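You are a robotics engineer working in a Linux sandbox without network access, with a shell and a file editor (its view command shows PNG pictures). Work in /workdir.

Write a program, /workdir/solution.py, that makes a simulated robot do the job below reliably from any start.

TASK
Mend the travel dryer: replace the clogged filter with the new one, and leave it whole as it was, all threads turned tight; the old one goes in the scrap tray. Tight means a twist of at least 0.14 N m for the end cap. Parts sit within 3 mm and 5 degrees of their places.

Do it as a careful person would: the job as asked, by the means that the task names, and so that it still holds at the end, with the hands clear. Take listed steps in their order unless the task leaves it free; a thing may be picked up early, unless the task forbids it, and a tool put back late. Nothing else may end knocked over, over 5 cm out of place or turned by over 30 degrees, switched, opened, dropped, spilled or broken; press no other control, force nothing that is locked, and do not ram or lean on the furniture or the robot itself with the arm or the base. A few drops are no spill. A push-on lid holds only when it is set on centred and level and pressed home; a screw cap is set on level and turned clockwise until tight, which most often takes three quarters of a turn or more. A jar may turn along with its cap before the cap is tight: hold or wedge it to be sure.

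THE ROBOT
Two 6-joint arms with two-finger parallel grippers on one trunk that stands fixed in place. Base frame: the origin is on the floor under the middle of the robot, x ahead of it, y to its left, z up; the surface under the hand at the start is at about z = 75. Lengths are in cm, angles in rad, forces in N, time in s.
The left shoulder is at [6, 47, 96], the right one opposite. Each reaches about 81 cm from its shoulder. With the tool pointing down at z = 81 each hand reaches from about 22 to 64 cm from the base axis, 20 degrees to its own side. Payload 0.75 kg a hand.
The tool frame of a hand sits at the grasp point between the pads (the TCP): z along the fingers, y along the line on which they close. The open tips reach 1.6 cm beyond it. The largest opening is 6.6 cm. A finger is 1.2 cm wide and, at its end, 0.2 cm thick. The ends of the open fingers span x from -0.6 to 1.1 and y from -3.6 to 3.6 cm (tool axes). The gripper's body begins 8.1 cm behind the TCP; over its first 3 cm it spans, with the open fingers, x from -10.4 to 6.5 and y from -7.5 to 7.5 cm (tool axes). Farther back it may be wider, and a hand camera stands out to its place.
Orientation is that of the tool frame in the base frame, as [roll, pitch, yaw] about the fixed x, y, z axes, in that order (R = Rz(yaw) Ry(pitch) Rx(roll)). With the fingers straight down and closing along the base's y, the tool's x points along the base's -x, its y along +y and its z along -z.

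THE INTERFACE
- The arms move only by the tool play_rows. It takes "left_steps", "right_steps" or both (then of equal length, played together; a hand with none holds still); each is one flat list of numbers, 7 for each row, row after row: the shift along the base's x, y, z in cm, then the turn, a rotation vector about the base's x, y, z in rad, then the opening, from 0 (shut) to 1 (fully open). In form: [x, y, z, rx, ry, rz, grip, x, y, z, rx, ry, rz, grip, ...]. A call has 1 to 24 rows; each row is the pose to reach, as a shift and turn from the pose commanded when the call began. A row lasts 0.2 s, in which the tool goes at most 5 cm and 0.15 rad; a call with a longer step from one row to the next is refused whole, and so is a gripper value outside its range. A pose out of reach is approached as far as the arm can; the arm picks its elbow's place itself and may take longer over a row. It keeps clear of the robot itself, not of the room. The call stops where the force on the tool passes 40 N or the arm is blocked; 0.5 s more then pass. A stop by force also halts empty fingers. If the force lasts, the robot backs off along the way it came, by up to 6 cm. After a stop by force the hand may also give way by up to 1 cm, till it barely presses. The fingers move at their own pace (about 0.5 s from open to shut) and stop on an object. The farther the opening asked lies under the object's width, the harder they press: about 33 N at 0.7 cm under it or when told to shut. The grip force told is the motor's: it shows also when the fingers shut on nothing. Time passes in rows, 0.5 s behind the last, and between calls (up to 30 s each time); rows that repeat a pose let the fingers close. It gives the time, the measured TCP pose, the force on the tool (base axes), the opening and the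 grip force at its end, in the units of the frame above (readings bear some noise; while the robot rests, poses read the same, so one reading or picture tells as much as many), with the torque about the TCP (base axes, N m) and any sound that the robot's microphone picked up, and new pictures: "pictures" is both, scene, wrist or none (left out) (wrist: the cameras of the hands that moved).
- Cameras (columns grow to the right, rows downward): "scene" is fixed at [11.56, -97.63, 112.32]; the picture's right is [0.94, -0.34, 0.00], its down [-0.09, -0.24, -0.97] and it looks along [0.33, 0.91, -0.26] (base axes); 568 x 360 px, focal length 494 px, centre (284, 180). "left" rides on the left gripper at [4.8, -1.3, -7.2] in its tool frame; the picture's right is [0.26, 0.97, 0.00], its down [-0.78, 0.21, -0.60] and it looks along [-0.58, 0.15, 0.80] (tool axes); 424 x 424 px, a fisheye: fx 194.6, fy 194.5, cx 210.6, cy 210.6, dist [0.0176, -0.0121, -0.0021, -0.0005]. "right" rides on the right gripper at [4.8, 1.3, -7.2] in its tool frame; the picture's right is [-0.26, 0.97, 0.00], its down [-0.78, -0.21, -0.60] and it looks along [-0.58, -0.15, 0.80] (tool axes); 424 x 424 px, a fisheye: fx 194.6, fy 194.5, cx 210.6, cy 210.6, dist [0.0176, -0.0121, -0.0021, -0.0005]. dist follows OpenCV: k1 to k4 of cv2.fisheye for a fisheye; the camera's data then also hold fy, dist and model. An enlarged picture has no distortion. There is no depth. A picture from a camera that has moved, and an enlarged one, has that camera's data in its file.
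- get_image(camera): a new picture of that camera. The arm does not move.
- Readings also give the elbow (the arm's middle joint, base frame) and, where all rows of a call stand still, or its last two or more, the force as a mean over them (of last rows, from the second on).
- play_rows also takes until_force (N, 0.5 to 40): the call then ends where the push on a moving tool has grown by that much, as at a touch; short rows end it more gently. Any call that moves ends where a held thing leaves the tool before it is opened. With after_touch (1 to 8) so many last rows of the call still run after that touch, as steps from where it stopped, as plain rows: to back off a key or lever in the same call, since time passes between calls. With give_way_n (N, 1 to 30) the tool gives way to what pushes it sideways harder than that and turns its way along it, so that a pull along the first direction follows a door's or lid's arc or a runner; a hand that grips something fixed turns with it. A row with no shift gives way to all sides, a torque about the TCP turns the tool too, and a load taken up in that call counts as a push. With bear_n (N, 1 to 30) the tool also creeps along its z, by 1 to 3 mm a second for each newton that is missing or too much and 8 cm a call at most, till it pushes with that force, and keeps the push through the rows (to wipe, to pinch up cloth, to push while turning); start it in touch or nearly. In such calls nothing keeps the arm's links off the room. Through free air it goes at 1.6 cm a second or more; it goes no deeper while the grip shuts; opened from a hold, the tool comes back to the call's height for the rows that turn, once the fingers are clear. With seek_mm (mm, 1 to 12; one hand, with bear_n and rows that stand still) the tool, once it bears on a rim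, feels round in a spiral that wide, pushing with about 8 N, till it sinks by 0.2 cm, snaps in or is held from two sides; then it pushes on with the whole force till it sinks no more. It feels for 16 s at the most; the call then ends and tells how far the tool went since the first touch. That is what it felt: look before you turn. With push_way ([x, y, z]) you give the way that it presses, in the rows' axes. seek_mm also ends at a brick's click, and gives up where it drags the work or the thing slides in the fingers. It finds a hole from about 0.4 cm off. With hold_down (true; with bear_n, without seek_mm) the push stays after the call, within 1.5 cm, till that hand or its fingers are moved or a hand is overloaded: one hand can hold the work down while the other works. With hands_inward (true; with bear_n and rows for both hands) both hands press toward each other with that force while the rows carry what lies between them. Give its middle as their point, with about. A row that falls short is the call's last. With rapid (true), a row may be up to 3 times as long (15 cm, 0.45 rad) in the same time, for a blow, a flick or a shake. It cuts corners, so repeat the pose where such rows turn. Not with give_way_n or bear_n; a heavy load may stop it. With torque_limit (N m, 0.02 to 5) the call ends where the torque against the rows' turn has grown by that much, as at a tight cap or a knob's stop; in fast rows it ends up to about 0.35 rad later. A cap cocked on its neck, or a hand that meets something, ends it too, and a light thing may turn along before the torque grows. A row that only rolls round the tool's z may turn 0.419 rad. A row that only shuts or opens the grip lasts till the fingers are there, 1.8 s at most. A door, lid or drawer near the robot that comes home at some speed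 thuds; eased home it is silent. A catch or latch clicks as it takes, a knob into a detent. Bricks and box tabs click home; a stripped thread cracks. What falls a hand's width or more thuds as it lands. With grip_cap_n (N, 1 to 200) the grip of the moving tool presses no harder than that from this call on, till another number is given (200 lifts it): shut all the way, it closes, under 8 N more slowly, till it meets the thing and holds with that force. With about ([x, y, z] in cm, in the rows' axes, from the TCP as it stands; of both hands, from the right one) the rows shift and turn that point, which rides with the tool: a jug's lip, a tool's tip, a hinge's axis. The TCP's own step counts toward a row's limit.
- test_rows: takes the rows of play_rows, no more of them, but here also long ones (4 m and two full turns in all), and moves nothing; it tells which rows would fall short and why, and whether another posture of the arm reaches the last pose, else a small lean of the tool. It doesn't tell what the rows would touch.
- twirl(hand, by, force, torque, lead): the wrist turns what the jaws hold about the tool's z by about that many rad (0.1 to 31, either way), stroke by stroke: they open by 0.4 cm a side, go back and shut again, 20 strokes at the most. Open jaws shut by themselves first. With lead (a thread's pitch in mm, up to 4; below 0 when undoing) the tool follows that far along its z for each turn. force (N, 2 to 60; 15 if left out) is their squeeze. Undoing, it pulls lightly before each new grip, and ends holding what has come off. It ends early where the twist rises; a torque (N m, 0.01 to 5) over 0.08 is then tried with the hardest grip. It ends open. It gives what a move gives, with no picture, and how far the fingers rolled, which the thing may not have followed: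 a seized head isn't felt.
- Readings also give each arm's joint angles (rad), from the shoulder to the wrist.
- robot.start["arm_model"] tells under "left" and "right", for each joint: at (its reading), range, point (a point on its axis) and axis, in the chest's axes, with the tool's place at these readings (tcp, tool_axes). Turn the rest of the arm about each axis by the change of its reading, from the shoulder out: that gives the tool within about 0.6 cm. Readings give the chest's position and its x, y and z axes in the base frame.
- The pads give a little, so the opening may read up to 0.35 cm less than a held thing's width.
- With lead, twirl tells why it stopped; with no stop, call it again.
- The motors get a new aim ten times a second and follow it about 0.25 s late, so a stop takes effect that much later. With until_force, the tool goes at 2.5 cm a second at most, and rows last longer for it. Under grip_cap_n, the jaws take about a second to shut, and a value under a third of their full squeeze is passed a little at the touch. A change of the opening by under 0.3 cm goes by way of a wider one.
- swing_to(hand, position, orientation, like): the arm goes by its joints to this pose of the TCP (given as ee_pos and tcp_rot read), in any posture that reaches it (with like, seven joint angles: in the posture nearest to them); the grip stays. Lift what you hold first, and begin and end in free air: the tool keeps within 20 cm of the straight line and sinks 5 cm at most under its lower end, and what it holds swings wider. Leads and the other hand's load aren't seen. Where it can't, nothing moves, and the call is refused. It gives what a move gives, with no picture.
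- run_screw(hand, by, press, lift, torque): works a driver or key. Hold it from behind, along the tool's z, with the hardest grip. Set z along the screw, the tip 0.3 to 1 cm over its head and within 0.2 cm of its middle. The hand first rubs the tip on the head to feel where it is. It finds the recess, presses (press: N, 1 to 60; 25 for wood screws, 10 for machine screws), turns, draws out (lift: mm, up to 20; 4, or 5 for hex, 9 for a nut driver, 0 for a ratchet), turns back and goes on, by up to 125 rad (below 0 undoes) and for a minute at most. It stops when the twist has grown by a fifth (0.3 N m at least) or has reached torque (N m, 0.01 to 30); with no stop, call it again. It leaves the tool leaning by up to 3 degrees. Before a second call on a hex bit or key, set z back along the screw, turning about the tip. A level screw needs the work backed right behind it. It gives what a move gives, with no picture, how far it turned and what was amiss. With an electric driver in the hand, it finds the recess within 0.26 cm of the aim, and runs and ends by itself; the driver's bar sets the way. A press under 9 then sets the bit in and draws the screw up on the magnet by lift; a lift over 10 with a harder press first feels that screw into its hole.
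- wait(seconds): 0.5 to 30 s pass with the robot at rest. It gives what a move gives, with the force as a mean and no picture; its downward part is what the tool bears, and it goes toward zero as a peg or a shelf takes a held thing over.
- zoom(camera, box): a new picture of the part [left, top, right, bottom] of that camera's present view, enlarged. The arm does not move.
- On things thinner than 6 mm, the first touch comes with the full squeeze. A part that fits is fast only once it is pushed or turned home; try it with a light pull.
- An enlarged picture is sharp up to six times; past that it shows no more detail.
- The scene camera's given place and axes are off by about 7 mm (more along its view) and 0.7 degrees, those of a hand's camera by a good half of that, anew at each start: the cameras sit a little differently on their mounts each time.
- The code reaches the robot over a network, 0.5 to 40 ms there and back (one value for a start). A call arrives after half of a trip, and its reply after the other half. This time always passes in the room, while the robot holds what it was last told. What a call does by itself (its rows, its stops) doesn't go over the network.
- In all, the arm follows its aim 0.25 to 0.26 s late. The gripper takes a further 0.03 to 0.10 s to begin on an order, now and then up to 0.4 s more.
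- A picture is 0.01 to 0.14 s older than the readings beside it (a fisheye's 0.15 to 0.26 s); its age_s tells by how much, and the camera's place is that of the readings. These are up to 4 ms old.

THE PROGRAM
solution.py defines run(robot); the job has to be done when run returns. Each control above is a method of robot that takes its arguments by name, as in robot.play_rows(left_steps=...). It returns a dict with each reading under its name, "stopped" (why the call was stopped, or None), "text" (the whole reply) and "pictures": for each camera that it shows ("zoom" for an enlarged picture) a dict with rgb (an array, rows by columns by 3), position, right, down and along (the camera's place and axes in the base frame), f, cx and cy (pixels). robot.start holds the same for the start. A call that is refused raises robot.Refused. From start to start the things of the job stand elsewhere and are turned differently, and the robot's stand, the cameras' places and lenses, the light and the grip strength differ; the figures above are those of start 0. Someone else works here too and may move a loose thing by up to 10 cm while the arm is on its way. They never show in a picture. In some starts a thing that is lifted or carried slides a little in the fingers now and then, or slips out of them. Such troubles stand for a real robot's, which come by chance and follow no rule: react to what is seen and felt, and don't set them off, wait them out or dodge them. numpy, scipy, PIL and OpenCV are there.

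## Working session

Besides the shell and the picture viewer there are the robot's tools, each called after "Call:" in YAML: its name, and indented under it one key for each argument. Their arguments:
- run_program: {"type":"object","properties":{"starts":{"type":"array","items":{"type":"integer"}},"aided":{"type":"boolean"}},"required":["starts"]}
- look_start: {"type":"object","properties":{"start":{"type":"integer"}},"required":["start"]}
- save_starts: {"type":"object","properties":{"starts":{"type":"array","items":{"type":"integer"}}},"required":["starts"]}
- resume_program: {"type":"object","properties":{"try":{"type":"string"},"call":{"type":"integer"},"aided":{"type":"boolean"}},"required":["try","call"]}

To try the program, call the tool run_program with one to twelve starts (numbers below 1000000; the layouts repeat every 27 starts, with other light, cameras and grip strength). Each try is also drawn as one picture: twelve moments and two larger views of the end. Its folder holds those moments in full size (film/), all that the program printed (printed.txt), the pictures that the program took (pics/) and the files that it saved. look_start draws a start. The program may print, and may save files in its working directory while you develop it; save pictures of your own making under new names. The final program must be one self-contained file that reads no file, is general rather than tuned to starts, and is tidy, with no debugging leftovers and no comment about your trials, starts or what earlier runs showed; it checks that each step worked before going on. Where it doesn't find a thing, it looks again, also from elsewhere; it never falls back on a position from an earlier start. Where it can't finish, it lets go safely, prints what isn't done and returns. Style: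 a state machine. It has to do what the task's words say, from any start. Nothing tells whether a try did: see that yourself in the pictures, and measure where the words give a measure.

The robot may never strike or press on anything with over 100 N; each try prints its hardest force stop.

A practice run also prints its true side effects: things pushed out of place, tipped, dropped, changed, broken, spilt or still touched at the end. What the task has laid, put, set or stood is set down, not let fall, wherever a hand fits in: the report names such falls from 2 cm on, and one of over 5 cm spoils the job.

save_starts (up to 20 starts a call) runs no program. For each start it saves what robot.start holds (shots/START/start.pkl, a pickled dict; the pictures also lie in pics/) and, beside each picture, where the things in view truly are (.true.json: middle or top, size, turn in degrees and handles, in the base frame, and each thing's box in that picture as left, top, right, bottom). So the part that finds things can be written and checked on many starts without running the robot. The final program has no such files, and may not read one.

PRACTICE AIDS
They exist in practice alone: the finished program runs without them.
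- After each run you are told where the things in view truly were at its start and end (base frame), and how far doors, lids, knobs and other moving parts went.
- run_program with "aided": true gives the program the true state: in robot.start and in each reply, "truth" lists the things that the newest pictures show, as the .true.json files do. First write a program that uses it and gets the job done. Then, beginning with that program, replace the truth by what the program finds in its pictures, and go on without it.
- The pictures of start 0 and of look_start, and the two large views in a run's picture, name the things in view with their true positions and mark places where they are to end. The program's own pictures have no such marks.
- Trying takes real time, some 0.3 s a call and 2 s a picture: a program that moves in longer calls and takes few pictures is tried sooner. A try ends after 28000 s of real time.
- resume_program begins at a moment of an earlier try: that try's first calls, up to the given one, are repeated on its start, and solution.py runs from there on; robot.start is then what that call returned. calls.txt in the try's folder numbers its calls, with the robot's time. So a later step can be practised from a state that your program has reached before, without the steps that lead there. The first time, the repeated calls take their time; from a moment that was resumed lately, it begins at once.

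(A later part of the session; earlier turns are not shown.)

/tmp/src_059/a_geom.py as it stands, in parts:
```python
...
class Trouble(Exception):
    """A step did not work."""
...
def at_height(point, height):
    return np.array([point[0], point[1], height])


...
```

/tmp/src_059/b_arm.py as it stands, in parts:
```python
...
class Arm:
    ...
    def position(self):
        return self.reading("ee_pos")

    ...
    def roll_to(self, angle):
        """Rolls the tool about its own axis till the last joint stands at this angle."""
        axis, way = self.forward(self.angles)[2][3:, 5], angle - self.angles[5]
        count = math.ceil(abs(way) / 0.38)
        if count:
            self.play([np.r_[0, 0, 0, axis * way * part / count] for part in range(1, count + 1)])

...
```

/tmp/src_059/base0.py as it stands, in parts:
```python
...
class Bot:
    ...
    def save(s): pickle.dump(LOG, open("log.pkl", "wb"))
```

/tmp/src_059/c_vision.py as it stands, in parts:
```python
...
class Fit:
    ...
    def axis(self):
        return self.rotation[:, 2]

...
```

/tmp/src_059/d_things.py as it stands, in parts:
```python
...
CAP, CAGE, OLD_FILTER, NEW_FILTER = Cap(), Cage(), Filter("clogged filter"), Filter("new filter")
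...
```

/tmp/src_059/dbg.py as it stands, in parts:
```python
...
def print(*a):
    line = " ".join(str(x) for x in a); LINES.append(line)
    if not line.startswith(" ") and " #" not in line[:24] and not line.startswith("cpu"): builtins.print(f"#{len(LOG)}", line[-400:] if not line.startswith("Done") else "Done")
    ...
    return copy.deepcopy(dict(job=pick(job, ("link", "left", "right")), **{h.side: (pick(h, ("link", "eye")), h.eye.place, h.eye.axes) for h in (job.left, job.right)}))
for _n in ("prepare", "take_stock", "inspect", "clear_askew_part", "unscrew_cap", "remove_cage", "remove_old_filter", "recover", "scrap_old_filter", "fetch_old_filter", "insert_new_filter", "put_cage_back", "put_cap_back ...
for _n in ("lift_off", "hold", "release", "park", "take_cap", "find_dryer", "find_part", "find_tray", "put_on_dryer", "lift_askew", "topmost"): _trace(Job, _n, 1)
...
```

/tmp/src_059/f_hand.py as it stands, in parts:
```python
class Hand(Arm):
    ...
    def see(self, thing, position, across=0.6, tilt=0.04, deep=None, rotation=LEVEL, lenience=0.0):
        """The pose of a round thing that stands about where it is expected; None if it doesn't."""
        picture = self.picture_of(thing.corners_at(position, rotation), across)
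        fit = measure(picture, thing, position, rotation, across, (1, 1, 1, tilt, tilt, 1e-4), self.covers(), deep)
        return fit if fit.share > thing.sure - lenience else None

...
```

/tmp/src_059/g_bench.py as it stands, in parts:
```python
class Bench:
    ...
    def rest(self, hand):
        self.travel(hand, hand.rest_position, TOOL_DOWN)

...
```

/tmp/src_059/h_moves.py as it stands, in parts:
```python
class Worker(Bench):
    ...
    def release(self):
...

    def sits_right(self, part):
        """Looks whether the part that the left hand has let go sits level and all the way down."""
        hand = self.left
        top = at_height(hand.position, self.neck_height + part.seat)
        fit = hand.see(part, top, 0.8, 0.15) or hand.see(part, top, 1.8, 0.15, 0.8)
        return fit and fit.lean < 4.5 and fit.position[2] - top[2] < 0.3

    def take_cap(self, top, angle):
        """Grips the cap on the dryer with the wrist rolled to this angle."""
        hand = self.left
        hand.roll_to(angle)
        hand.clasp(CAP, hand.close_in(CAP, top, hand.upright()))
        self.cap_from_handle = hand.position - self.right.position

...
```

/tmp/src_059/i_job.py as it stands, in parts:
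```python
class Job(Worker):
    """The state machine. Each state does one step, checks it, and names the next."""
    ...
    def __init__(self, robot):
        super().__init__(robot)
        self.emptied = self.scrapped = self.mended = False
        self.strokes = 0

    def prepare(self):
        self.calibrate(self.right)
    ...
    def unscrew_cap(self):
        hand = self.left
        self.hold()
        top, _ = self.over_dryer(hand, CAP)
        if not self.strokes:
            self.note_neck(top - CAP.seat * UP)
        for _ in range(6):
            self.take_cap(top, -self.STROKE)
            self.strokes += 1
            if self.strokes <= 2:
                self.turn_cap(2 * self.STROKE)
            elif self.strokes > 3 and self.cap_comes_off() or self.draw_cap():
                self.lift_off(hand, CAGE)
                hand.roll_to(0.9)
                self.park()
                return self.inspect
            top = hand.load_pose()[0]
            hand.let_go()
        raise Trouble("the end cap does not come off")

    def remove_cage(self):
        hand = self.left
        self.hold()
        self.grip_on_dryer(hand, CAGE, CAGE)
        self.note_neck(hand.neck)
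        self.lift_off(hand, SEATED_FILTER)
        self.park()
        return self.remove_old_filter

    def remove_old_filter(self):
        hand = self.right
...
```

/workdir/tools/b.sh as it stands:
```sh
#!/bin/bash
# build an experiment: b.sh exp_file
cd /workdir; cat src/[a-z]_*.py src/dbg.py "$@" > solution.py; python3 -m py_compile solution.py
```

View /tmp/m.png

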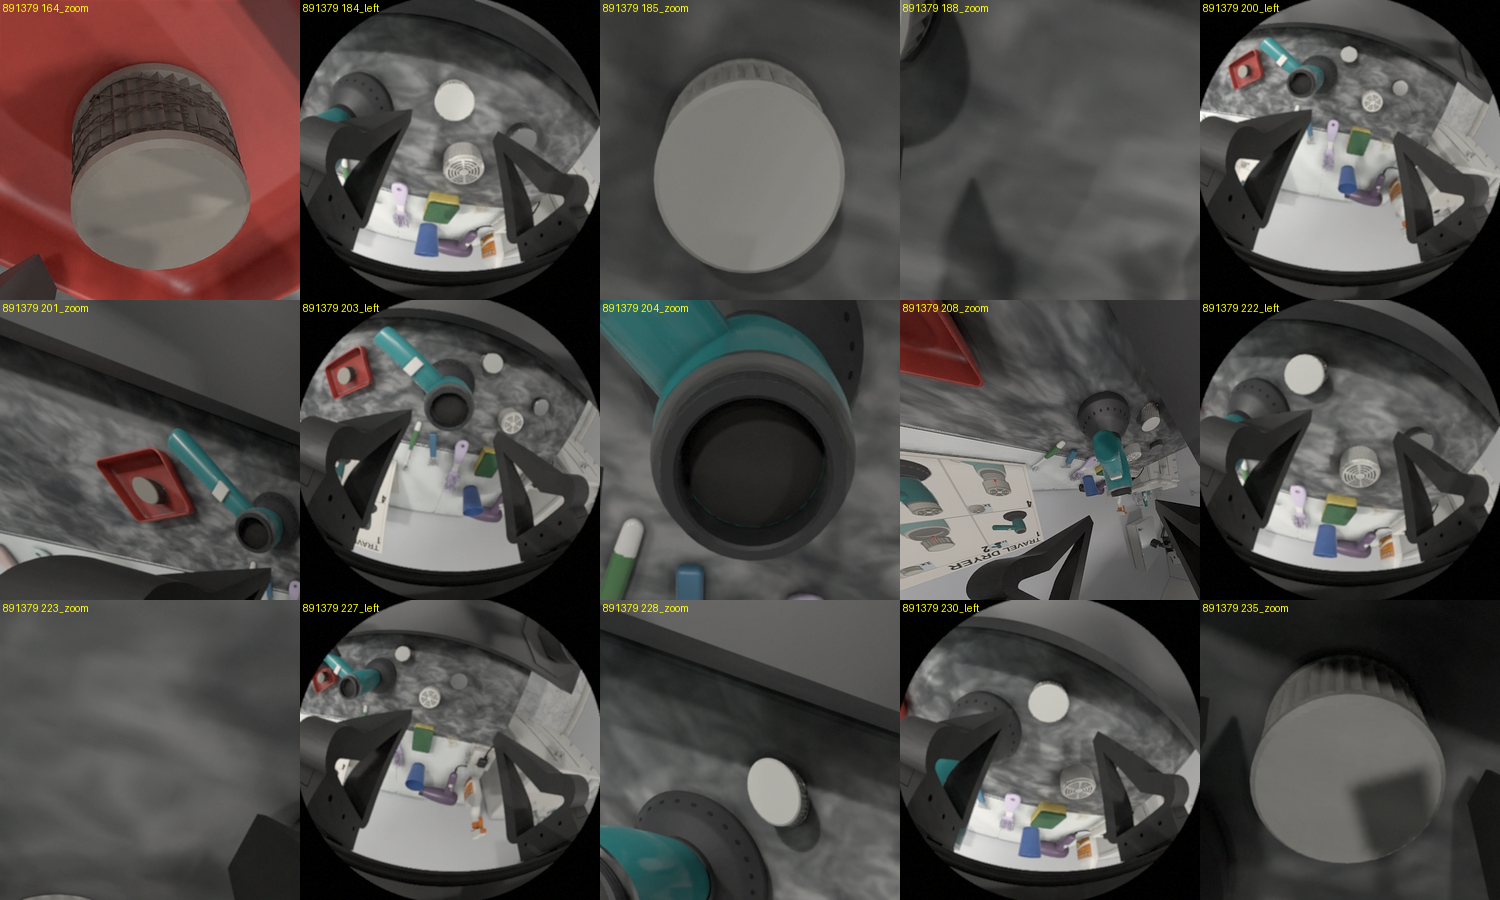

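```bash
cd /workdir && rm -rf /tmp/src_061 && cp -r src /tmp/src_061 && python3 - <<'EOF'
import re
p='src/i_job.py'; s=open(p).read()
s=s.replace('''        self.strokes = 0

    def prepare''','''        self.strokes = self.bad_seatings = 0

    def prepare''')
s=s.replace('''                hand.roll_to(0.9)
                self.mended = self.sits_right(CAP)
                return self.finish if self.mended else self.unscrew_cap
        raise Trouble("the end cap does not get tight")
''','''                hand.roll_to(0.9)
                return self.check_cap
        raise Trouble("the end cap does not get tight")

    def check_cap(self):
        """Looks at the dryer as it stands by itself; a cap that sits badly is put on anew, twice at most."""
        self.rest(self.left)
        self.release()
        topmost, fit = self.topmost()
        self.mended = topmost is CAP and self.is_seated(CAP, fit)
        if self.mended:
            return self.finish
        self.bad_seatings += 1
        if topmost is not CAP or self.bad_seatings > 2:
            raise Trouble("the end cap does not sit right")
        return self.unscrew_cap
''')
open(p,'w').write(s)
p='src/h_moves.py'; s=open(p).read()
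old=s[s.index('    def sits_right(self, part):'):s.index('    def take_cap(')]
new='''    def is_seated(self, part, fit):
        """Whether a part seen at this pose is level and all the way down."""
        return fit.lean < 4.5 and fit.position[2] < self.neck_height + part.seat + 0.3

    def sits_right(self, part):
        """Looks how the part sits that the left hand has let go."""
        hand = self.left
        top = at_height(hand.position, self.neck_height + part.seat)
        fit = hand.see(part, top, 0.8, 0.15) or hand.see(part, top, 1.8, 0.15, 0.8)
        return fit and self.is_seated(part, fit)

'''
s=s.replace(old,new); open(p,'w').write(s)
p='src/dbg.py'; s=open(p).read()
s=s.replace('"tighten_cap", "finish")','"tighten_cap", "check_cap", "finish")')
open(p,'w').write(s)
EOF
cat > src/exp19.py <<'EOF'

_seated = Job.is_seated
def _is_seated(self, part, fit):
    ok = _seated(self, part, fit)
    if part is CAP: print("seated", "held" if self.holding else "free", ok, "dz", round(fit.position[2] - self.neck_height - part.seat, 2), "tilt", np.degrees(fit.axis[:2]).round(1))
    return ok
Job.is_seated = _is_seated
_check_cap = Job.check_cap
def _both(self):
    self.sits_right(CAP)
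    return _check_cap(self)
Job.check_cap = _both
EOF
tools/b.sh src/exp19.py; diff -r /tmp/src_061 src | head -70
```

```text
diff -r /tmp/src_061/dbg.py src/dbg.py
59c59
< for _n in ("prepare", "take_stock", "inspect", "clear_askew_part", "unscrew_cap", "remove_cage", "remove_old_filter", "recover", "scrap_old_filter", "fetch_old_filter", "insert_new_filter", "put_cage_back", "put_cap_back", "tighten_cap", "finish"): _trace(Job, _n)
---
> for _n in ("prepare", "take_stock", "inspect", "clear_askew_part", "unscrew_cap", "remove_cage", "remove_old_filter", "recover", "scrap_old_filter", "fetch_old_filter", "insert_new_filter", "put_cage_back", "put_cap_back", "tighten_cap", "check_cap", "finish"): _trace(Job, _n)
Only in src: exp19.py
diff -r /tmp/src_061/h_moves.py src/h_moves.py
236a237,240
>     def is_seated(self, part, fit):
>         """Whether a part seen at this pose is level and all the way down."""
>         return fit.lean < 4.5 and fit.position[2] < self.neck_height + part.seat + 0.3
> 
238c242
<         """Looks whether the part that the left hand has let go sits level and all the way down."""
---
>         """Looks how the part sits that the left hand has let go."""
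242c246
<         return fit and fit.lean < 4.5 and fit.position[2] - top[2] < 0.3
---
>         return fit and self.is_seated(part, fit)
diff -r /tmp/src_061/i_job.py src/i_job.py
10c10
<         self.strokes = 0
---
>         self.strokes = self.bad_seatings = 0
159,160c159
<                 self.mended = self.sits_right(CAP)
<                 return self.finish if self.mended else self.unscrew_cap
---
>                 return self.check_cap
161a161,173
> 
>     def check_cap(self):
>         """Looks at the dryer as it stands by itself; a cap that sits badly is put on anew, twice at most."""
>         self.rest(self.left)
>         self.release()
>         topmost, fit = self.topmost()
>         self.mended = topmost is CAP and self.is_seated(CAP, fit)
>         if self.mended:
>             return self.finish
>         self.bad_seatings += 1
>         if topmost is not CAP or self.bad_seatings > 2:
>             raise Trouble("the end cap does not sit right")
>         return self.unscrew_cap
```

Call:
run_program:
  starts: [548637,193686,886302,888861,515469,815951,5,674413]

```text
start 548637: the program ran to its end; ended at 447 s after 290 calls; force stops 0; side effects: none; picture: runs/063_start548637/film.png
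truly, at the start (base frame, cm): cordless travel dryer middle [24.9, 9.6, 83.4], turned -104.0 degrees; new filter middle [31.1, 28.7, 76.5], turned 22.0 degrees; end cap middle [25.8, 13.4, 92.5], turned -104.0 degrees; scrap tray top [34.7, -16.1, 75.4], turned -79.0 degrees; scrap tray middle [34.7, -16.1, 76.4], turned -79.0 degrees; old toothbrush middle [51.0, 6.5, 75.8], turned -10.0 degrees; brush-cleaning rake middle [50.1, 13.0, 75.7], turned 10.0 degrees; sponge middle [50.0, 30.0, 76.6]
truly, at the end (base frame, cm): cordless travel dryer middle [24.1, 10.0, 83.4], turned -102.0 degrees; end cap middle [24.9, 13.9, 92.5], turned 28.0 degrees; clogged filter middle [35.2, -15.8, 76.9], turned -76.0 degrees; scrap tray top [34.7, -16.1, 75.4], turned -79.0 degrees; scrap tray middle [34.7, -16.1, 76.4], turned -79.0 degrees; sponge middle [50.0, 30.0, 76.6]; hair dryer plug middle [52.8, 52.5, 79.1], turned -90.0 degrees; brush-cleaning rake middle [50.1, 13.0, 75.7], turned 10.0 degrees; lilac hairbrush middle [55.6, 21.0, 76.4], turned 3.0 degrees; plastic cup middle [65.5, 30.0, 80.0], turned -90.0 degrees; dryer leaflet middle [67.3, -18.6, 88.3], turned -90.0 degrees
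truly, parts that move: spray bottle trigger turns from 0 (shut) to 20 (open) degrees: -0 at the start, -0 to -0 on the way, -0 at the end; hair dryer switch slides from 0 (shut) to 24 (open) mm: -0 at the start, -0 to -0 on the way, -0 at the end
#281 seated held True dz 0.07 tilt [0.3 0. ]
#289 seated free True dz -0.07 tilt [ 0.4 -0.1]
#290 Done

start 193686: the program ran to its end; ended at 442 s after 284 calls; force stops 0; side effects: none; picture: runs/063_start193686/film.png
truly, at the start (base frame, cm): cordless travel dryer middle [28.0, -0.3, 83.4], turned -60.0 degrees; new filter middle [26.9, 21.0, 76.5], turned -61.0 degrees; end cap middle [26.0, 3.0, 92.5], turned -60.0 degrees; scrap tray top [29.3, -26.8, 75.4], turned -64.0 degrees; sponge middle [50.0, 20.0, 76.6]; scrap tray middle [29.3, -26.8, 76.4], turned -64.0 degrees; brush-cleaning rake middle [50.1, 3.0, 75.7], turned 10.0 degrees; old toothbrush middle [51.0, -3.5, 75.8], turned -10.0 degrees; lilac hairbrush middle [55.6, 11.0, 76.4], turned 3.0 degrees; plastic cup middle [65.5, 20.0, 80.0], turned -90.0 degrees; hair dryer plug middle [52.8, 42.5, 79.1], turned -90.0 degrees
truly, at the end (base frame, cm): cordless travel dryer middle [27.7, -0.1, 83.4], turned -61.0 degrees; end cap middle [25.8, 3.3, 92.5], turned 59.0 degrees; clogged filter middle [29.3, -26.7, 76.9], turned 10.0 degrees; scrap tray top [29.3, -26.8, 75.4], turned -64.0 degrees; scrap tray middle [29.3, -26.8, 76.4], turned -64.0 degrees; hair dryer plug middle [52.8, 42.5, 79.1], turned -90.0 degrees; sponge middle [50.0, 20.0, 76.6]; dryer leaflet middle [66.5, -28.5, 88.3], turned -90.0 degrees
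truly, parts that move: spray bottle trigger turns from 0 (shut) to 20 (open) degrees: -0 at the start, -0 to -0 on the way, -0 at the end; centre table drawer slides from 0 (shut) to 344 (open) mm: 0 at the start, 0 to 0 on the way, 0 at the end; hair dryer switch slides from 0 (shut) to 24 (open) mm: -0 at the start, -0 to -0 on the way, -0 at the end; top right table drawer slides from 0 (shut) to 344 (open) mm: 0 at the start, 0 to 0 on the way, 0 at the end
#275 seated held True dz 0.12 tilt [-0.3 -0.2]
#283 seated free True dz -0.12 tilt [ 1. -0.]
#284 Done

start 886302: the program ran to its end; ended at 455 s after 287 calls; force stops 0; side effects: none; picture: runs/063_start886302/film.png
truly, at the start (base frame, cm): cordless travel dryer middle [28.4, 1.4, 83.4], turned -80.0 degrees; new filter middle [37.6, 24.1, 76.5], turned -123.0 degrees; end cap middle [27.7, 5.2, 92.5], turned -80.0 degrees; scrap tray top [39.0, -20.8, 75.4], turned -61.0 degrees; scrap tray middle [39.0, -20.8, 76.4], turned -61.0 degrees; sponge middle [50.0, 20.0, 76.6]; brush-cleaning rake middle [50.1, 3.0, 75.7], turned 10.0 degrees; old toothbrush middle [51.0, -3.5, 75.8], turned -10.0 degrees; lilac hairbrush middle [55.6, 11.0, 76.4], turned 3.0 degrees; hair dryer plug middle [52.8, 42.5, 79.1], turned -90.0 degrees; plastic cup middle [65.5, 20.0, 80.0], turned -90.0 degrees; spray bottle trigger middle [65.3, 44.5, 97.5], turned to -0.0 degrees (shut 0.0, open 20.0)
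truly, at the end (base frame, cm): cordless travel dryer middle [28.0, 1.9, 83.4], turned -80.0 degrees; end cap middle [27.3, 5.8, 92.5], turned 30.0 degrees; clogged filter middle [39.4, -20.5, 76.9], turned -129.0 degrees; scrap tray top [39.0, -20.7, 75.4], turned -61.0 degrees; scrap tray middle [39.0, -20.7, 76.4], turned -61.0 degrees; sponge middle [50.0, 20.0, 76.6]; dryer leaflet middle [66.5, -28.5, 88.3], turned -90.0 degrees
truly, parts that move: spray bottle trigger turns from 0 (shut) to 20 (open) degrees: -0 at the start, -0 to -0 on the way, -0 at the end; hair dryer switch slides from 0 (shut) to 24 (open) mm: -0 at the start, -0 to -0 on the way, -0 at the end
#278 seated held True dz 0.08 tilt [-0.1  0.2]
#286 seated free True dz -0.1 tilt [ 0.9 -0.1]
#287 Done

start 888861: the program ran to its end; ended at 547 s after 371 calls; force stops 0; side effects: none; picture: runs/063_start888861/film.png
truly, at the start (base frame, cm): cordless travel dryer middle [30.1, 4.1, 83.4], turned -116.0 degrees; new filter middle [27.1, 21.3, 76.5], turned -159.0 degrees; end cap middle [31.8, 7.6, 92.5], turned -116.0 degrees; scrap tray top [27.2, -17.5, 75.4], turned -57.0 degrees; scrap tray middle [27.2, -17.5, 76.4], turned -57.0 degrees; sponge middle [50.0, 25.0, 76.6]; brush-cleaning rake middle [50.1, 8.0, 75.7], turned 10.0 degrees; old toothbrush middle [51.0, 1.5, 75.8], turned -10.0 degrees; lilac hairbrush middle [55.6, 16.0, 76.4], turned 3.0 degrees; hair dryer plug middle [52.8, 47.5, 79.1], turned -90.0 degrees; spray bottle trigger middle [65.3, 49.5, 97.5], turned to -0.0 degrees (shut 0.0, open 20.0); plastic cup middle [65.5, 25.0, 80.0], turned -90.0 degrees
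truly, at the end (base frame, cm): cordless travel dryer middle [29.0, 4.6, 83.4], turned -114.0 degrees; end cap middle [30.6, 8.2, 92.5], turned 1.0 degrees; clogged filter middle [27.5, -17.3, 76.9], turned -57.0 degrees; scrap tray top [27.3, -17.4, 75.4], turned -57.0 degrees; scrap tray middle [27.3, -17.4, 76.4], turned -57.0 degrees; sponge middle [50.0, 25.0, 76.6]; dryer leaflet middle [66.5, -23.5, 88.3], turned -90.0 degrees; brush-cleaning rake middle [50.1, 8.0, 75.7], turned 10.0 degrees; lilac hairbrush middle [55.6, 16.0, 76.4], turned 3.0 degrees
truly, parts that move: spray bottle trigger turns from 0 (shut) to 20 (open) degrees: -0 at the start, -0 to -0 on the way, -0 at the end; hair dryer switch slides from 0 (shut) to 24 (open) mm: -0 at the start, -0 to -0 on the way, -0 at the end
#192 Trouble: the mesh cage is not under the left hand
#362 seated held True dz 0.05 tilt [ 0.  -0.2]
#370 seated free True dz -0.03 tilt [0. 0.]
#371 Done

start 515469: the program ran to its end; ended at 463 s after 298 calls; force stops 0; side effects: none; picture: runs/063_start515469/film.png
truly, at the start (base frame, cm): cordless travel dryer middle [27.0, 5.7, 83.4], turned -90.0 degrees; new filter middle [30.2, 23.1, 76.5], turned -38.0 degrees; end cap middle [27.0, 9.6, 92.5], turned -90.0 degrees; scrap tray top [31.0, -22.8, 75.4], turned -127.0 degrees; scrap tray middle [31.0, -22.8, 76.4], turned -127.0 degrees; old toothbrush middle [51.0, -3.5, 75.8], turned -10.0 degrees; brush-cleaning rake middle [50.1, 3.0, 75.7], turned 10.0 degrees; sponge middle [50.0, 20.0, 76.6]; lilac hairbrush middle [55.6, 11.0, 76.4], turned 3.0 degrees; hair dryer plug middle [52.8, 42.5, 79.1], turned -90.0 degrees
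truly, at the end (base frame, cm): cordless travel dryer middle [26.6, 6.2, 83.4], turned -88.0 degrees; end cap middle [26.5, 10.1, 92.5], turned 30.0 degrees; clogged filter middle [30.9, -22.4, 76.9], turned -140.0 degrees; scrap tray top [31.0, -22.8, 75.4], turned -127.0 degrees; scrap tray middle [31.0, -22.8, 76.4], turned -127.0 degrees; hair dryer plug middle [52.8, 42.5, 79.1], turned -90.0 degrees; sponge middle [50.0, 20.0, 76.6]; spray bottle trigger middle [65.3, 44.5, 97.5], turned to -0.0 degrees (shut 0.0, open 20.0); dryer leaflet middle [66.4, -28.4, 88.3], turned -90.0 degrees
truly, parts that move: spray bottle trigger turns from 0 (shut) to 20 (open) degrees: -0 at the start, -0 to -0 on the way, -0 at the end; hair dryer switch slides from 0 (shut) to 24 (open) mm: -0 at the start, -0 to -0 on the way, -0 at the end
#289 seated held True dz -0.0 tilt [-0.3  0.1]
#297 seated free True dz -0.04 tilt [ 0.5 -0. ]
#298 Done

start 815951: the program ran to its end; ended at 467 s after 299 calls; force stops 0; side effects: none; picture: runs/063_start815951/film.png
truly, at the start (base frame, cm): cordless travel dryer middle [25.3, 1.5, 83.4], turned -84.0 degrees; new filter middle [38.4, 3.2, 76.5], turned -167.0 degrees; end cap middle [24.9, 5.4, 92.5], turned -84.0 degrees; scrap tray top [27.0, -20.1, 75.4], turned -108.0 degrees; scrap tray middle [27.0, -20.1, 76.4], turned -108.0 degrees; old toothbrush middle [51.0, -3.5, 75.8], turned -10.0 degrees; brush-cleaning rake middle [50.1, 3.0, 75.7], turned 10.0 degrees; sponge middle [50.0, 20.0, 76.6]
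truly, at the end (base frame, cm): cordless travel dryer middle [24.4, 1.8, 83.4], turned -83.0 degrees; end cap middle [23.9, 5.7, 92.5], turned 31.0 degrees; clogged filter middle [26.7, -18.5, 76.9], turned -71.0 degrees; scrap tray top [27.0, -20.1, 75.4], turned -108.0 degrees; scrap tray middle [27.0, -20.1, 76.4], turned -108.0 degrees; sponge middle [50.0, 20.0, 76.6]; dryer leaflet middle [66.5, -28.5, 88.3], turned -90.0 degrees
truly, parts that move: spray bottle trigger turns from 0 (shut) to 20 (open) degrees: -0 at the start, -0 to -0 on the way, -0 at the end; hair dryer switch slides from 0 (shut) to 24 (open) mm: -0 at the start, -0 to -0 on the way, -0 at the end
#290 seated held True dz 0.17 tilt [ 0.6 -0.4]
#298 seated free True dz -0.03 tilt [-0.2 -0.5]
#299 Done

start 5: the program ran to its end; ended at 455 s after 288 calls; force stops 0; side effects: none; picture: runs/063_start5/film.png
truly, at the start (base frame, cm): cordless travel dryer middle [32.9, 7.0, 83.4], turned -39.0 degrees; new filter middle [30.6, 21.7, 76.5], turned -97.0 degrees; end cap middle [29.9, 9.5, 92.5], turned -39.0 degrees; scrap tray top [30.5, -14.8, 75.4], turned -75.0 degrees; scrap tray middle [30.5, -14.8, 76.4], turned -75.0 degrees; old toothbrush middle [56.0, 6.5, 75.8], turned -10.0 degrees; brush-cleaning rake middle [55.1, 13.0, 75.7], turned 10.0 degrees
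truly, at the end (base frame, cm): cordless travel dryer middle [32.3, 8.2, 83.4], turned -38.0 degrees; end cap middle [29.2, 10.6, 92.5], turned 105.0 degrees; clogged filter middle [30.5, -14.4, 76.9], turned -20.0 degrees; scrap tray top [30.5, -14.8, 75.4], turned -75.0 degrees; scrap tray middle [30.5, -14.8, 76.4], turned -75.0 degrees; sponge middle [55.0, 30.0, 76.6]; brush-cleaning rake middle [55.1, 13.0, 75.7], turned 10.0 degrees; hair dryer plug middle [57.8, 52.5, 79.1], turned -90.0 degrees
truly, parts that move: spray bottle trigger turns from 0 (shut) to 20 (open) degrees: -0 at the start, -0 to -0 on the way, -0 at the end; centre table drawer slides from 0 (shut) to 344 (open) mm: 0 at the start, 0 to 0 on the way, 0 at the end; top left table drawer slides from 0 (shut) to 344 (open) mm: 0 at the start, 0 to 0 on the way, 0 at the end; hair dryer switch slides from 0 (shut) to 24 (open) mm: -0 at the start, -0 to -0 on the way, -0 at the end
#279 seated held True dz -0.08 tilt [0.  1.4]
#287 seated free True dz -0.2 tilt [0.3 2.2]
#288 Done

start 674413: the program ran to its end; ended at 464 s after 304 calls; force stops 0; side effects: none; picture: runs/063_start674413/film.png
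truly, at the start (base frame, cm): cordless travel dryer middle [27.2, -5.5, 83.4], turned -74.0 degrees; new filter middle [29.4, 9.8, 76.5], turned -176.0 degrees; end cap middle [26.1, -1.7, 92.5], turned -74.0 degrees; scrap tray top [31.3, -28.3, 75.4], turned -118.0 degrees; sponge middle [50.0, 15.0, 76.6]; scrap tray middle [31.3, -28.3, 76.4], turned -118.0 degrees; brush-cleaning rake middle [50.1, -2.0, 75.7], turned 10.0 degrees; old toothbrush middle [51.0, -8.5, 75.8], turned -10.0 degrees; lilac hairbrush middle [55.6, 6.0, 76.4], turned 3.0 degrees
truly, at the end (base frame, cm): cordless travel dryer middle [26.4, -5.1, 83.4], turned -73.0 degrees; end cap middle [25.2, -1.3, 92.5], turned 35.0 degrees; clogged filter middle [31.6, -27.9, 76.9], turned -30.0 degrees; scrap tray top [31.3, -28.3, 75.4], turned -118.0 degrees; scrap tray middle [31.3, -28.3, 76.4], turned -118.0 degrees; hair dryer plug middle [52.8, 37.5, 79.1], turned -90.0 degrees; sponge middle [50.0, 15.0, 76.6]; old toothbrush middle [51.0, -8.5, 75.8], turned -10.0 degrees; dryer leaflet middle [68.5, -33.5, 88.3], turned -89.0 degrees
truly, parts that move: spray bottle trigger turns from 0 (shut) to 20 (open) degrees: -0 at the start, -0 to -0 on the way, -0 at the end; hair dryer switch slides from 0 (shut) to 24 (open) mm: -0 at the start, -0 to -0 on the way, -0 at the end
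#295 seated held True dz 0.12 tilt [ 0.7 -0.2]
#303 seated free True dz -0.05 tilt [0.1 0.5]
#304 Done
```

```bash
cd /workdir && grep -n "" runs/063_start888861/debug.txt | sed -n '/put_cage_back/,/put_cap_back/p' | cut -c1-170 | head -70; ls runs/063_start674413/film runs/063_start674413/pics | head -30
```

```text
151:put_cage_back #184 t=277
152:    travel #188 l False [32.  9. 95.] [32.  9. 97.] [29. 32. 97.] [29. 32. 83.] short -0.3 gap 2.5 at [32.  9. 88.  3.]
153:  #190 see mesh cage: [28.77 32.56 76.76] d=[ 0.13  0.1  -0.29] tilt=[1.6 0.7] share=0.82 
154:    lean left [-2.2 -0.9 -0. ] [28.95 32.64 76.77]
155:  #192 see mesh cage: [29.7  32.57 76.7 ] d=[ 0.75 -0.06 -0.06] tilt=[-1.4  0.2] share=0.15 
156:Trouble: the mesh cage is not under the left hand
157:recover #192 t=286
158:    travel #195 l False [29. 33. 84.] [ 30.  32. 107.] short -1.2 gap 4.7 at [29. 33. 76.  3.]
159:release #195 t=293
160:    #199 t=301 r swing_to p=[ 29.73 -31.88 105.93] F=[0.1, 0.1, -4.6] T=[0.08, 0.01, 0.06] w=6.57 gf=0.0 j6=0.571 
161:    travel #201 r False [ 30. -32. 111.] [ 30. -32. 107.] short -21.9 gap 25.4 at [ 17. -35.  82.   1.]
162:take_stock #201 t=305
163:find_dryer #201 t=305
164:    travel #202 l False [ 30.  32. 107.] [ 31.  18. 109.] short -10.3 gap 13.8 at [32.  9. 91.  3.]
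165:  #204 see dryer: [32.03  8.47 91.1 ] d=[ 1.03 -0.53 -0.7 ] tilt=[-2.7 -2.7] share=0.71 yaw=-116 
166:  #204 see dryer: [32.03  8.46 91.08] d=[ 0.36 -0.21 -0.72] tilt=[-2.7 -2.7] share=0.71 yaw=-116 
167:inspect #204 t=307
168:topmost #204 t=307
169:    travel #205 l False [ 31.  18. 109.] [31.  8. 99.] short -0.3 gap 3.8 at [32.  8. 91.  3.]
170:  #207 see empty neck: [31.73  8.42 91.96] d=[-0.79 -0.14  0.51] tilt=[0.9 0.1] share=0.40 
171:  #208 see empty neck: [30.97  8.23 92.4 ] d=[-0.18 -0.43  0.94] tilt=[7.2 3. ] share=0.35 
172:  #209 see empty neck: [29.69  7.98 91.52] d=[-0.27 -0.09  0.06] tilt=[ 1.1 -0.2] share=0.17 
173:  #210 see filter in the neck: [31.9   8.48 93.06] d=[0.14 0.01 0.01] tilt=[0.2 0.1] share=0.81 
174:put_cage_back #210 t=310
175:    travel #213 l False [31.  9. 99.] [ 31.   9. 101.] [ 29.  33. 101.] [29. 33. 83.] short -0.3 gap 3.8 at [32.  8. 91.  3.]
176:  #215 see mesh cage: [25.97 31.05 78.18] d=[0.21 0.05 1.42] tilt=[ 0.8 -5. ] share=0.13 
177:  #216 see mesh cage: [29.12 34.22 75.81] d=[ 0.72  0.31 -0.96] tilt=[-0.8  0. ] share=0.17 
178:  #217 see mesh cage: [26.45 32.88 76.88] d=[-0.04  0.25  0.11] tilt=[ 1.6 -2.2] share=0.16 
179:find_part #217 t=318 left mesh cage
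180:    travel #218 l False [29. 33. 83.] [ 28.  42. 109.] short -0.3 gap 3.7 at [29. 33. 76.  3.]
181:  #220 see mesh cage: [22.28 35.8  76.9 ] d=[ 0.17  0.06 -0.  ] tilt=[2.7 1.7] share=0.57 
182:  #221 see mesh cage: [49.3   6.73 78.05] d=[-0.89  0.86  1.15] tilt=[-0.3  4.3] share=0.39 
183:  #222 see mesh cage: [47.68 34.36 76.53] d=[ 0.27 -0.62 -0.37] tilt=[-1.3  3.3] share=0.35 
184:  #223 see mesh cage: [41.92 -8.87 76.77] d=[-0.43 -0.32 -0.13] tilt=[-2.6  3.8] share=0.49 
185:    travel #224 l False [ 28.  41. 108.] [ 38.  47. 108.] short -22.4 gap 25.9 at [17. 44. 82.  1.]
186:  #226 see mesh cage: [21.73 35.65 77.57] d=[0.25 0.11 0.67] tilt=[ 2.7 -2.4] share=0.71 
187:    travel #227 l False [ 38.  46. 108.] [22. 36. 83.] short -0.3 gap 3.7 at [17. 30. 82.  1.]
188:  #229 see mesh cage: [23.   35.96 76.81] d=[ 0.04  0.1  -0.09] tilt=[1.4 1.3] share=0.92 
189:    lean left [-1.5 -0.8 -0. ] [23.18 36.12 76.84]
190:    travel #230 l False [22. 36. 84.] [23. 36. 84.] [23. 36. 83.] short -0.3 gap 3.3 at [17. 31. 82.  1.]
191:  #232 see mesh cage: [23.35 36.26 76.74] d=[ 0.08  0.05 -0.1 ] tilt=[-0.7 -0.8] share=0.87 
192:    lean left [-2.3 -0.1 -0. ] [23.26 36.16 76.73]
193:  #234 see mesh cage: [23.3  36.07 76.86] d=[ 0.04 -0.09  0.13] tilt=[0.9 0.6] share=0.87 
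194:  #236 see mesh cage: [23.28 36.11 76.83] d=[-0.05  0.03 -0.03] tilt=[0.5 0.2] share=0.89 
195:  #238 see mesh cage: [23.19 36.12 76.86] d=[-0.1   0.    0.03] tilt=[0.3 0.1] share=0.91 
196:    #239 t=339 l {'grip_cap_n': 32} p=[23.21 36.11 77.06] F=[2.2, -1.2, -1.0] T=[0.02, 0.06, 0.01] w=4.67 gf=32.3 j6=0.682 
197:put_on_dryer #240 t=341
198:hold #240 t=341
199:    travel #240 r False [ 30. -32. 107.] [ 30. -32. 107.] short -21.9 gap 25.4 at [ 17. -29.  82.   1.]
200:    #241 t=344 r swing_to p=[23.91 -8.13 95.73] F=[2.4, 0.2, 3.0] T=[-0.1, 0.14, 0.04] w=6.57 gf=0.0 j6=-0.129 
201:  #243 see dryer: [32.54  7.55 90.21] d=[ 0.64 -0.92 -1.24] tilt=[-0.3  0.3] share=0.80 yaw=-115 
202:  #243 see dryer: [32.52  7.53 90.2 ] d=[-0.03 -0.56 -1.26] tilt=[-0.1  0.8] share=0.85 yaw=-115 
203:    lean right [ 3.1 -0.7 -0. ] [32.51  7.58 90.25]
204:  #246 see dryer: [31.13  8.15 90.41] d=[-1.39  0.57  0.16] tilt=[1.5 0.3] share=0.74 yaw=-113 
205:  #246 see dryer: [31.12  8.15 90.41] d=[-2.04  0.94  0.16] tilt=[1.4 0.3] share=0.76 yaw=-113 
206:    #250 t=356 r {'grip_cap_n': 200} p=[26.68 -2.26 85.98] F=[0.2, 0.9, -0.2] T=[0.04, -0.06, -0.14] w=2.95 gf=33.5 j6=0.037 
207:    travel #252 l True [23. 36. 81.] [23. 36. 98.] [32.  8. 98.] short 0.3 gap 3.0 at [17. 36. 82.  1.]
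208:  #254 see mesh cage: [32.22  8.21 98.24] d=[0.1  0.02 0.01] tilt=[-0.4  0.5] share=0.88 
209:    load True [-0.08  0.02  0.19] [0.2 0.2] 4.67
210:  #254 see dryer's neck: [31.91  8.62 91.46] d=[ 0.    0.14 -0.  ] tilt=[-0.  0.] share=1.00 
211:  #256 see mesh cage: [31.96  8.53 96.27] d=[-0.   -0.01  0.  ] tilt=[-0.2  0.3] share=0.86 
212:    load True [-0.07  0.02  0.19] [0.2 0.2] 4.67
213:  #256 see dryer's neck: [31.89  8.53 91.45] d=[-0.02 -0.09 -0.  ] tilt=[-0. -0.] share=0.84 
214:    off [ 0.08 -0.01  2.91] [-0.2  0.3] F [ 3.6 -4.5  2.7]
215:  #258 see mesh cage: [31.68  8.71 95.15] d=[-0.    0.    0.01] tilt=[ 0.3 -0.5] share=0.91 
216:    load True [-0.07  0.02  0.18] [0.2 0.3] 4.67
217:  #258 see dryer's neck: [31.88  8.55 91.46] d=[-0.01  0.02 -0.  ] tilt=[-0. -0.] share=0.83 
218:    off [-0.21  0.18  1.79] [ 0.3 -0.5] F [-2.9  4.6 -1.4]
219:  #260 see mesh cage: [31.8   8.53 95.35] d=[ 0.    0.   -0.01] tilt=[-0.1 -0.1] share=0.88 
220:    load True [-0.07  0.02  0.19] [0.2 0.2] 4.67
runs/063_start674413/film:
00_0s.png
01_23s.png
02_49s.png
03_78s.png
04_103s.png
05_131s.png
06_158s.png
07_197s.png
08_248s.png
09_313s.png
10_392s.png
11_464s.png

runs/063_start674413/pics:
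000_left.json
000_left.png
000_right.json
000_right.png
000_scene.json
000_scene.png
002_zoom.json
002_zoom.png
003_right.json
003_right.png
007_zoom.json
007_zoom.png
008_left.json
008_left.png
011_left.json
```

Call:
save_starts:
  starts: [674413,548637]

```text
shots/674413: start.pkl, pics/000_scene.true.json, pics/000_right.true.json, pics/000_left.true.json
shots/548637: start.pkl, pics/000_scene.true.json, pics/000_right.true.json, pics/000_left.true.json
```

```bash
cd /workdir && grep -l -i leaflet shots/674413/pics/*.true.json shots/548637/pics/*.true.json; python3 - <<'EOF'
import json,glob
for f in sorted(glob.glob('/workdir/shots/674413/pics/*.true.json')+glob.glob('/workdir/shots/548637/pics/*.true.json')):
    d=json.load(open(f)); d=d if isinstance(d,list) else d.get('things',d)
    for t in d:
        if 'leaflet' in str(t): print(f,t)
from PIL import Image
a=[Image.open(f'/workdir/runs/063_start674413/film/{n}.png').convert('RGB') for n in ('00_0s','11_464s')]
w,h=a[0].size; s=700/w
W=Image.new('RGB',(1400,int(h*s)))
for i,m in enumerate(a): W.paste(m.resize((700,int(h*s)),Image.LANCZOS),(700*i,0))
W.save('/tmp/m.png')
EOF
```

```text
(no output)
```

View /tmp/m.png

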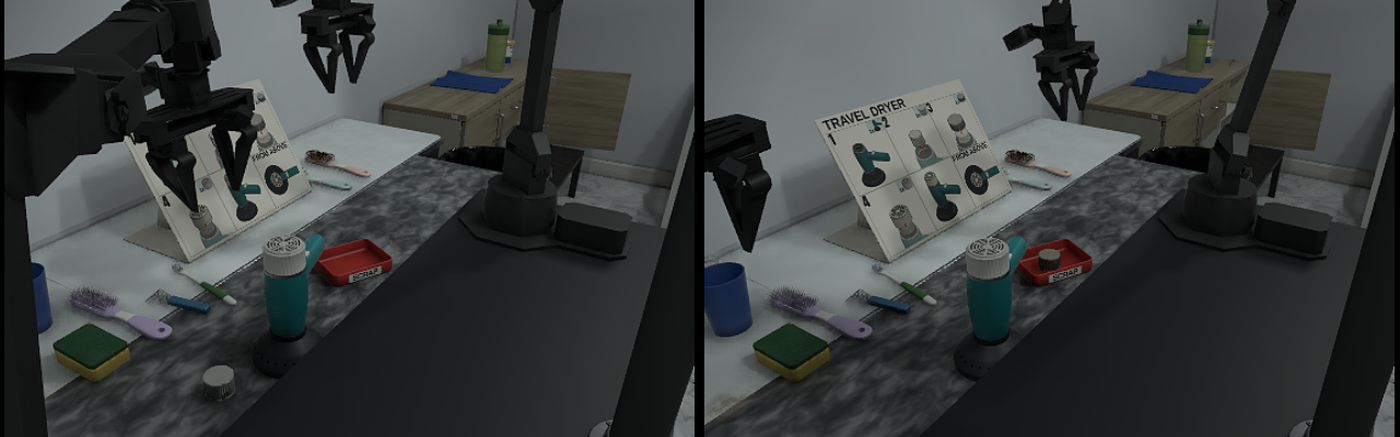

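```bash
cd /workdir && cat > src/exp20.py <<'EOF'

_seated = Job.is_seated
FORCED = [3]
def _is_seated(self, part, fit):
    ok = _seated(self, part, fit)
    if part is CAP:
        print("seated", ok, "dz", round(fit.position[2] - self.neck_height - part.seat, 2), "tilt", np.degrees(fit.axis[:2]).round(1), "forced", FORCED[0])
        FORCED[0] -= 1
        return ok and FORCED[0] < 0
    return ok
Job.is_seated = _is_seated
EOF
tools/b.sh src/exp20.py
```

```text
(no output)
```

Call:
run_program:
  starts: [548637,193686,5]

```text
start 548637: the program ran to its end; ended at 1199 s after 740 calls; force stops 0; side effects: none; picture: runs/065_start548637/film.png
truly, at the start (base frame, cm): cordless travel dryer middle [24.9, 9.6, 83.4], turned -104.0 degrees; new filter middle [31.1, 28.7, 76.5], turned 22.0 degrees; end cap middle [25.8, 13.4, 92.5], turned -104.0 degrees; scrap tray top [34.7, -16.1, 75.4], turned -79.0 degrees; scrap tray middle [34.7, -16.1, 76.4], turned -79.0 degrees; old toothbrush middle [51.0, 6.5, 75.8], turned -10.0 degrees; brush-cleaning rake middle [50.1, 13.0, 75.7], turned 10.0 degrees; sponge middle [50.0, 30.0, 76.6]
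truly, at the end (base frame, cm): cordless travel dryer middle [22.9, 10.5, 83.4], turned -101.0 degrees; end cap middle [23.6, 14.3, 92.5], turned -93.0 degrees; clogged filter middle [35.1, -15.8, 76.9], turned -81.0 degrees; scrap tray top [34.7, -16.1, 75.4], turned -79.0 degrees; scrap tray middle [34.7, -16.1, 76.4], turned -79.0 degrees; sponge middle [50.0, 30.0, 76.6]; hair dryer plug middle [52.8, 52.5, 79.1], turned -90.0 degrees; brush-cleaning rake middle [50.1, 13.0, 75.7], turned 10.0 degrees; lilac hairbrush middle [55.6, 21.0, 76.4], turned 3.0 degrees; plastic cup middle [65.5, 30.0, 80.0], turned -90.0 degrees; old toothbrush middle [51.0, 6.5, 75.8], turned -10.0 degrees; dryer leaflet middle [67.3, -18.6, 88.3], turned -90.0 degrees
truly, parts that move: spray bottle trigger turns from 0 (shut) to 20 (open) degrees: -0 at the start, -0 to -0 on the way, -0 at the end; hair dryer switch slides from 0 (shut) to 24 (open) mm: -0 at the start, -0 to -0 on the way, -0 at the end
#282 seated True dz -0.03 tilt [-0.5 -0.2] forced 3
#497 seated True dz -0.06 tilt [-0.4 -0.2] forced 2
#687 seated True dz -0.06 tilt [-0.4 -0.2] forced 1
#687 Trouble: the end cap does not sit right
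#739 seated True dz -0.02 tilt [-0.5 -0.1] forced 0
#740 Done

start 193686: the program ran to its end; ended at 1185 s after 734 calls; force stops 0; side effects: none; picture: runs/065_start193686/film.png
truly, at the start (base frame, cm): cordless travel dryer middle [28.0, -0.3, 83.4], turned -60.0 degrees; new filter middle [26.9, 21.0, 76.5], turned -61.0 degrees; end cap middle [26.0, 3.0, 92.5], turned -60.0 degrees; scrap tray top [29.3, -26.8, 75.4], turned -64.0 degrees; sponge middle [50.0, 20.0, 76.6]; scrap tray middle [29.3, -26.8, 76.4], turned -64.0 degrees; brush-cleaning rake middle [50.1, 3.0, 75.7], turned 10.0 degrees; old toothbrush middle [51.0, -3.5, 75.8], turned -10.0 degrees; lilac hairbrush middle [55.6, 11.0, 76.4], turned 3.0 degrees; plastic cup middle [65.5, 20.0, 80.0], turned -90.0 degrees; hair dryer plug middle [52.8, 42.5, 79.1], turned -90.0 degrees
truly, at the end (base frame, cm): cordless travel dryer middle [25.9, 1.0, 83.4], turned -58.0 degrees; end cap middle [23.8, 4.3, 92.5], turned -57.0 degrees; clogged filter middle [29.3, -26.8, 76.9], turned -6.0 degrees; scrap tray top [29.3, -26.8, 75.4], turned -64.0 degrees; scrap tray middle [29.3, -26.8, 76.4], turned -64.0 degrees; hair dryer plug middle [52.8, 42.5, 79.1], turned -90.0 degrees; sponge middle [50.0, 20.0, 76.6]; dryer leaflet middle [66.5, -28.5, 88.3], turned -90.0 degrees
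truly, parts that move: spray bottle trigger turns from 0 (shut) to 20 (open) degrees: -0 at the start, -0 to -0 on the way, -0 at the end; centre table drawer slides from 0 (shut) to 344 (open) mm: 0 at the start, 0 to 0 on the way, 0 at the end; hair dryer switch slides from 0 (shut) to 24 (open) mm: -0 at the start, -0 to -0 on the way, -0 at the end; top right table drawer slides from 0 (shut) to 344 (open) mm: 0 at the start, 0 to 0 on the way, 0 at the end
#295 seated True dz -0.03 tilt [1.  0.1] forced 3
#494 seated True dz -0.1 tilt [ 0.9 -0. ] forced 2
#680 seated True dz -0.09 tilt [0.9 0.1] forced 1
#680 Trouble: the end cap does not sit right
#733 seated True dz -0.1 tilt [0.9 0.2] forced 0
#734 Done

start 5: the program ran to its end; ended at 1261 s after 747 calls; force stops 0; side effects: none; picture: runs/065_start5/film.png
truly, at the start (base frame, cm): cordless travel dryer middle [32.9, 7.0, 83.4], turned -39.0 degrees; new filter middle [30.6, 21.7, 76.5], turned -97.0 degrees; end cap middle [29.9, 9.5, 92.5], turned -39.0 degrees; scrap tray top [30.5, -14.8, 75.4], turned -75.0 degrees; scrap tray middle [30.5, -14.8, 76.4], turned -75.0 degrees; old toothbrush middle [56.0, 6.5, 75.8], turned -10.0 degrees; brush-cleaning rake middle [55.1, 13.0, 75.7], turned 10.0 degrees
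truly, at the end (base frame, cm): cordless travel dryer middle [33.3, 9.8, 83.4], turned -42.0 degrees; end cap middle [30.4, 12.4, 92.5], turned -1.0 degrees; clogged filter middle [30.4, -14.4, 76.9], turned -12.0 degrees; scrap tray top [30.5, -14.8, 75.4], turned -75.0 degrees; scrap tray middle [30.5, -14.8, 76.4], turned -75.0 degrees; sponge middle [55.0, 30.0, 76.6]; brush-cleaning rake middle [55.1, 13.0, 75.7], turned 10.0 degrees; hair dryer plug middle [57.8, 52.5, 79.1], turned -90.0 degrees
truly, parts that move: top left table drawer slides from 0 (shut) to 344 (open) mm: 0 at the start, 0 to 0 on the way, 0 at the end; centre table drawer slides from 0 (shut) to 344 (open) mm: 0 at the start, 0 to 0 on the way, 0 at the end; spray bottle trigger turns from 0 (shut) to 20 (open) degrees: -0 at the start, -0 to -0 on the way, -0 at the end; hair dryer switch slides from 0 (shut) to 24 (open) mm: -0 at the start, -0 to -0 on the way, -0 at the end; middle left table drawer slides from 0 (shut) to 344 (open) mm: 0 at the start, 0 to 0 on the way, 0 at the end
#286 seated True dz -0.13 tilt [0.3 0.8] forced 3
#408 Trouble: the end cap is not under the left hand
#512 seated True dz -0.1 tilt [0.5 0.8] forced 2
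#691 seated True dz -0.09 tilt [0.5 0.7] forced 1
#691 Trouble: the end cap does not sit right
#746 seated True dz -0.14 tilt [0.6 0.8] forced 0
#747 Done
```

```bash
cd /workdir && python3 tools/final.py && cp solution.py /tmp/solution_066.py && diff /tmp/solution_061.py solution.py; grep -n -E "open\(|pickle|truth|import " solution.py; for n in 24465 355729 957533 972951 413512 718370 911799 611074 627815 815115 479182 972365; do ls -d runs/*_start$n shots/$n 2>/dev/null; done; echo checked
```

```text
unused: ['run']
  idle in edges ['picture', 'position', 'rotation']
  idle in edges ['picture']
  idle in edges ['picture']
1665 lines; longest 120 ; prints 3 ; comments 0
1383a1384,1387
>     def is_seated(self, part, fit):
>         """Whether a part seen at this pose is level and all the way down."""
>         return fit.lean < 4.5 and fit.position[2] < self.neck_height + part.seat + 0.3
> 
1385c1389
<         """Looks whether the part that the left hand has let go sits level and all the way down."""
---
>         """Looks how the part sits that the left hand has let go."""
1389c1393
<         return fit and fit.lean < 4.5 and fit.position[2] - top[2] < 0.3
---
>         return fit and self.is_seated(part, fit)
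1448c1452
<         self.strokes = 0
---
>         self.strokes = self.bad_seatings = 0
1597,1598c1601
<                 self.mended = self.sits_right(CAP)
<                 return self.finish if self.mended else self.unscrew_cap
---
>                 return self.check_cap
1599a1603,1615
> 
>     def check_cap(self):
>         """Looks at the dryer as it stands by itself; a cap that sits badly is put on anew, twice at most."""
>         self.rest(self.left)
>         self.release()
>         topmost, fit = self.topmost()
>         self.mended = topmost is CAP and self.is_seated(CAP, fit)
>         if self.mended:
>             return self.finish
>         self.bad_seatings += 1
>         if topmost is not CAP or self.bad_seatings > 2:
>             raise Trouble("the end cap does not sit right")
>         return self.unscrew_cap
9:import copy
10:import math
12:import cv2
13:import numpy as np
14:from scipy.spatial.transform import Rotation
checked
```

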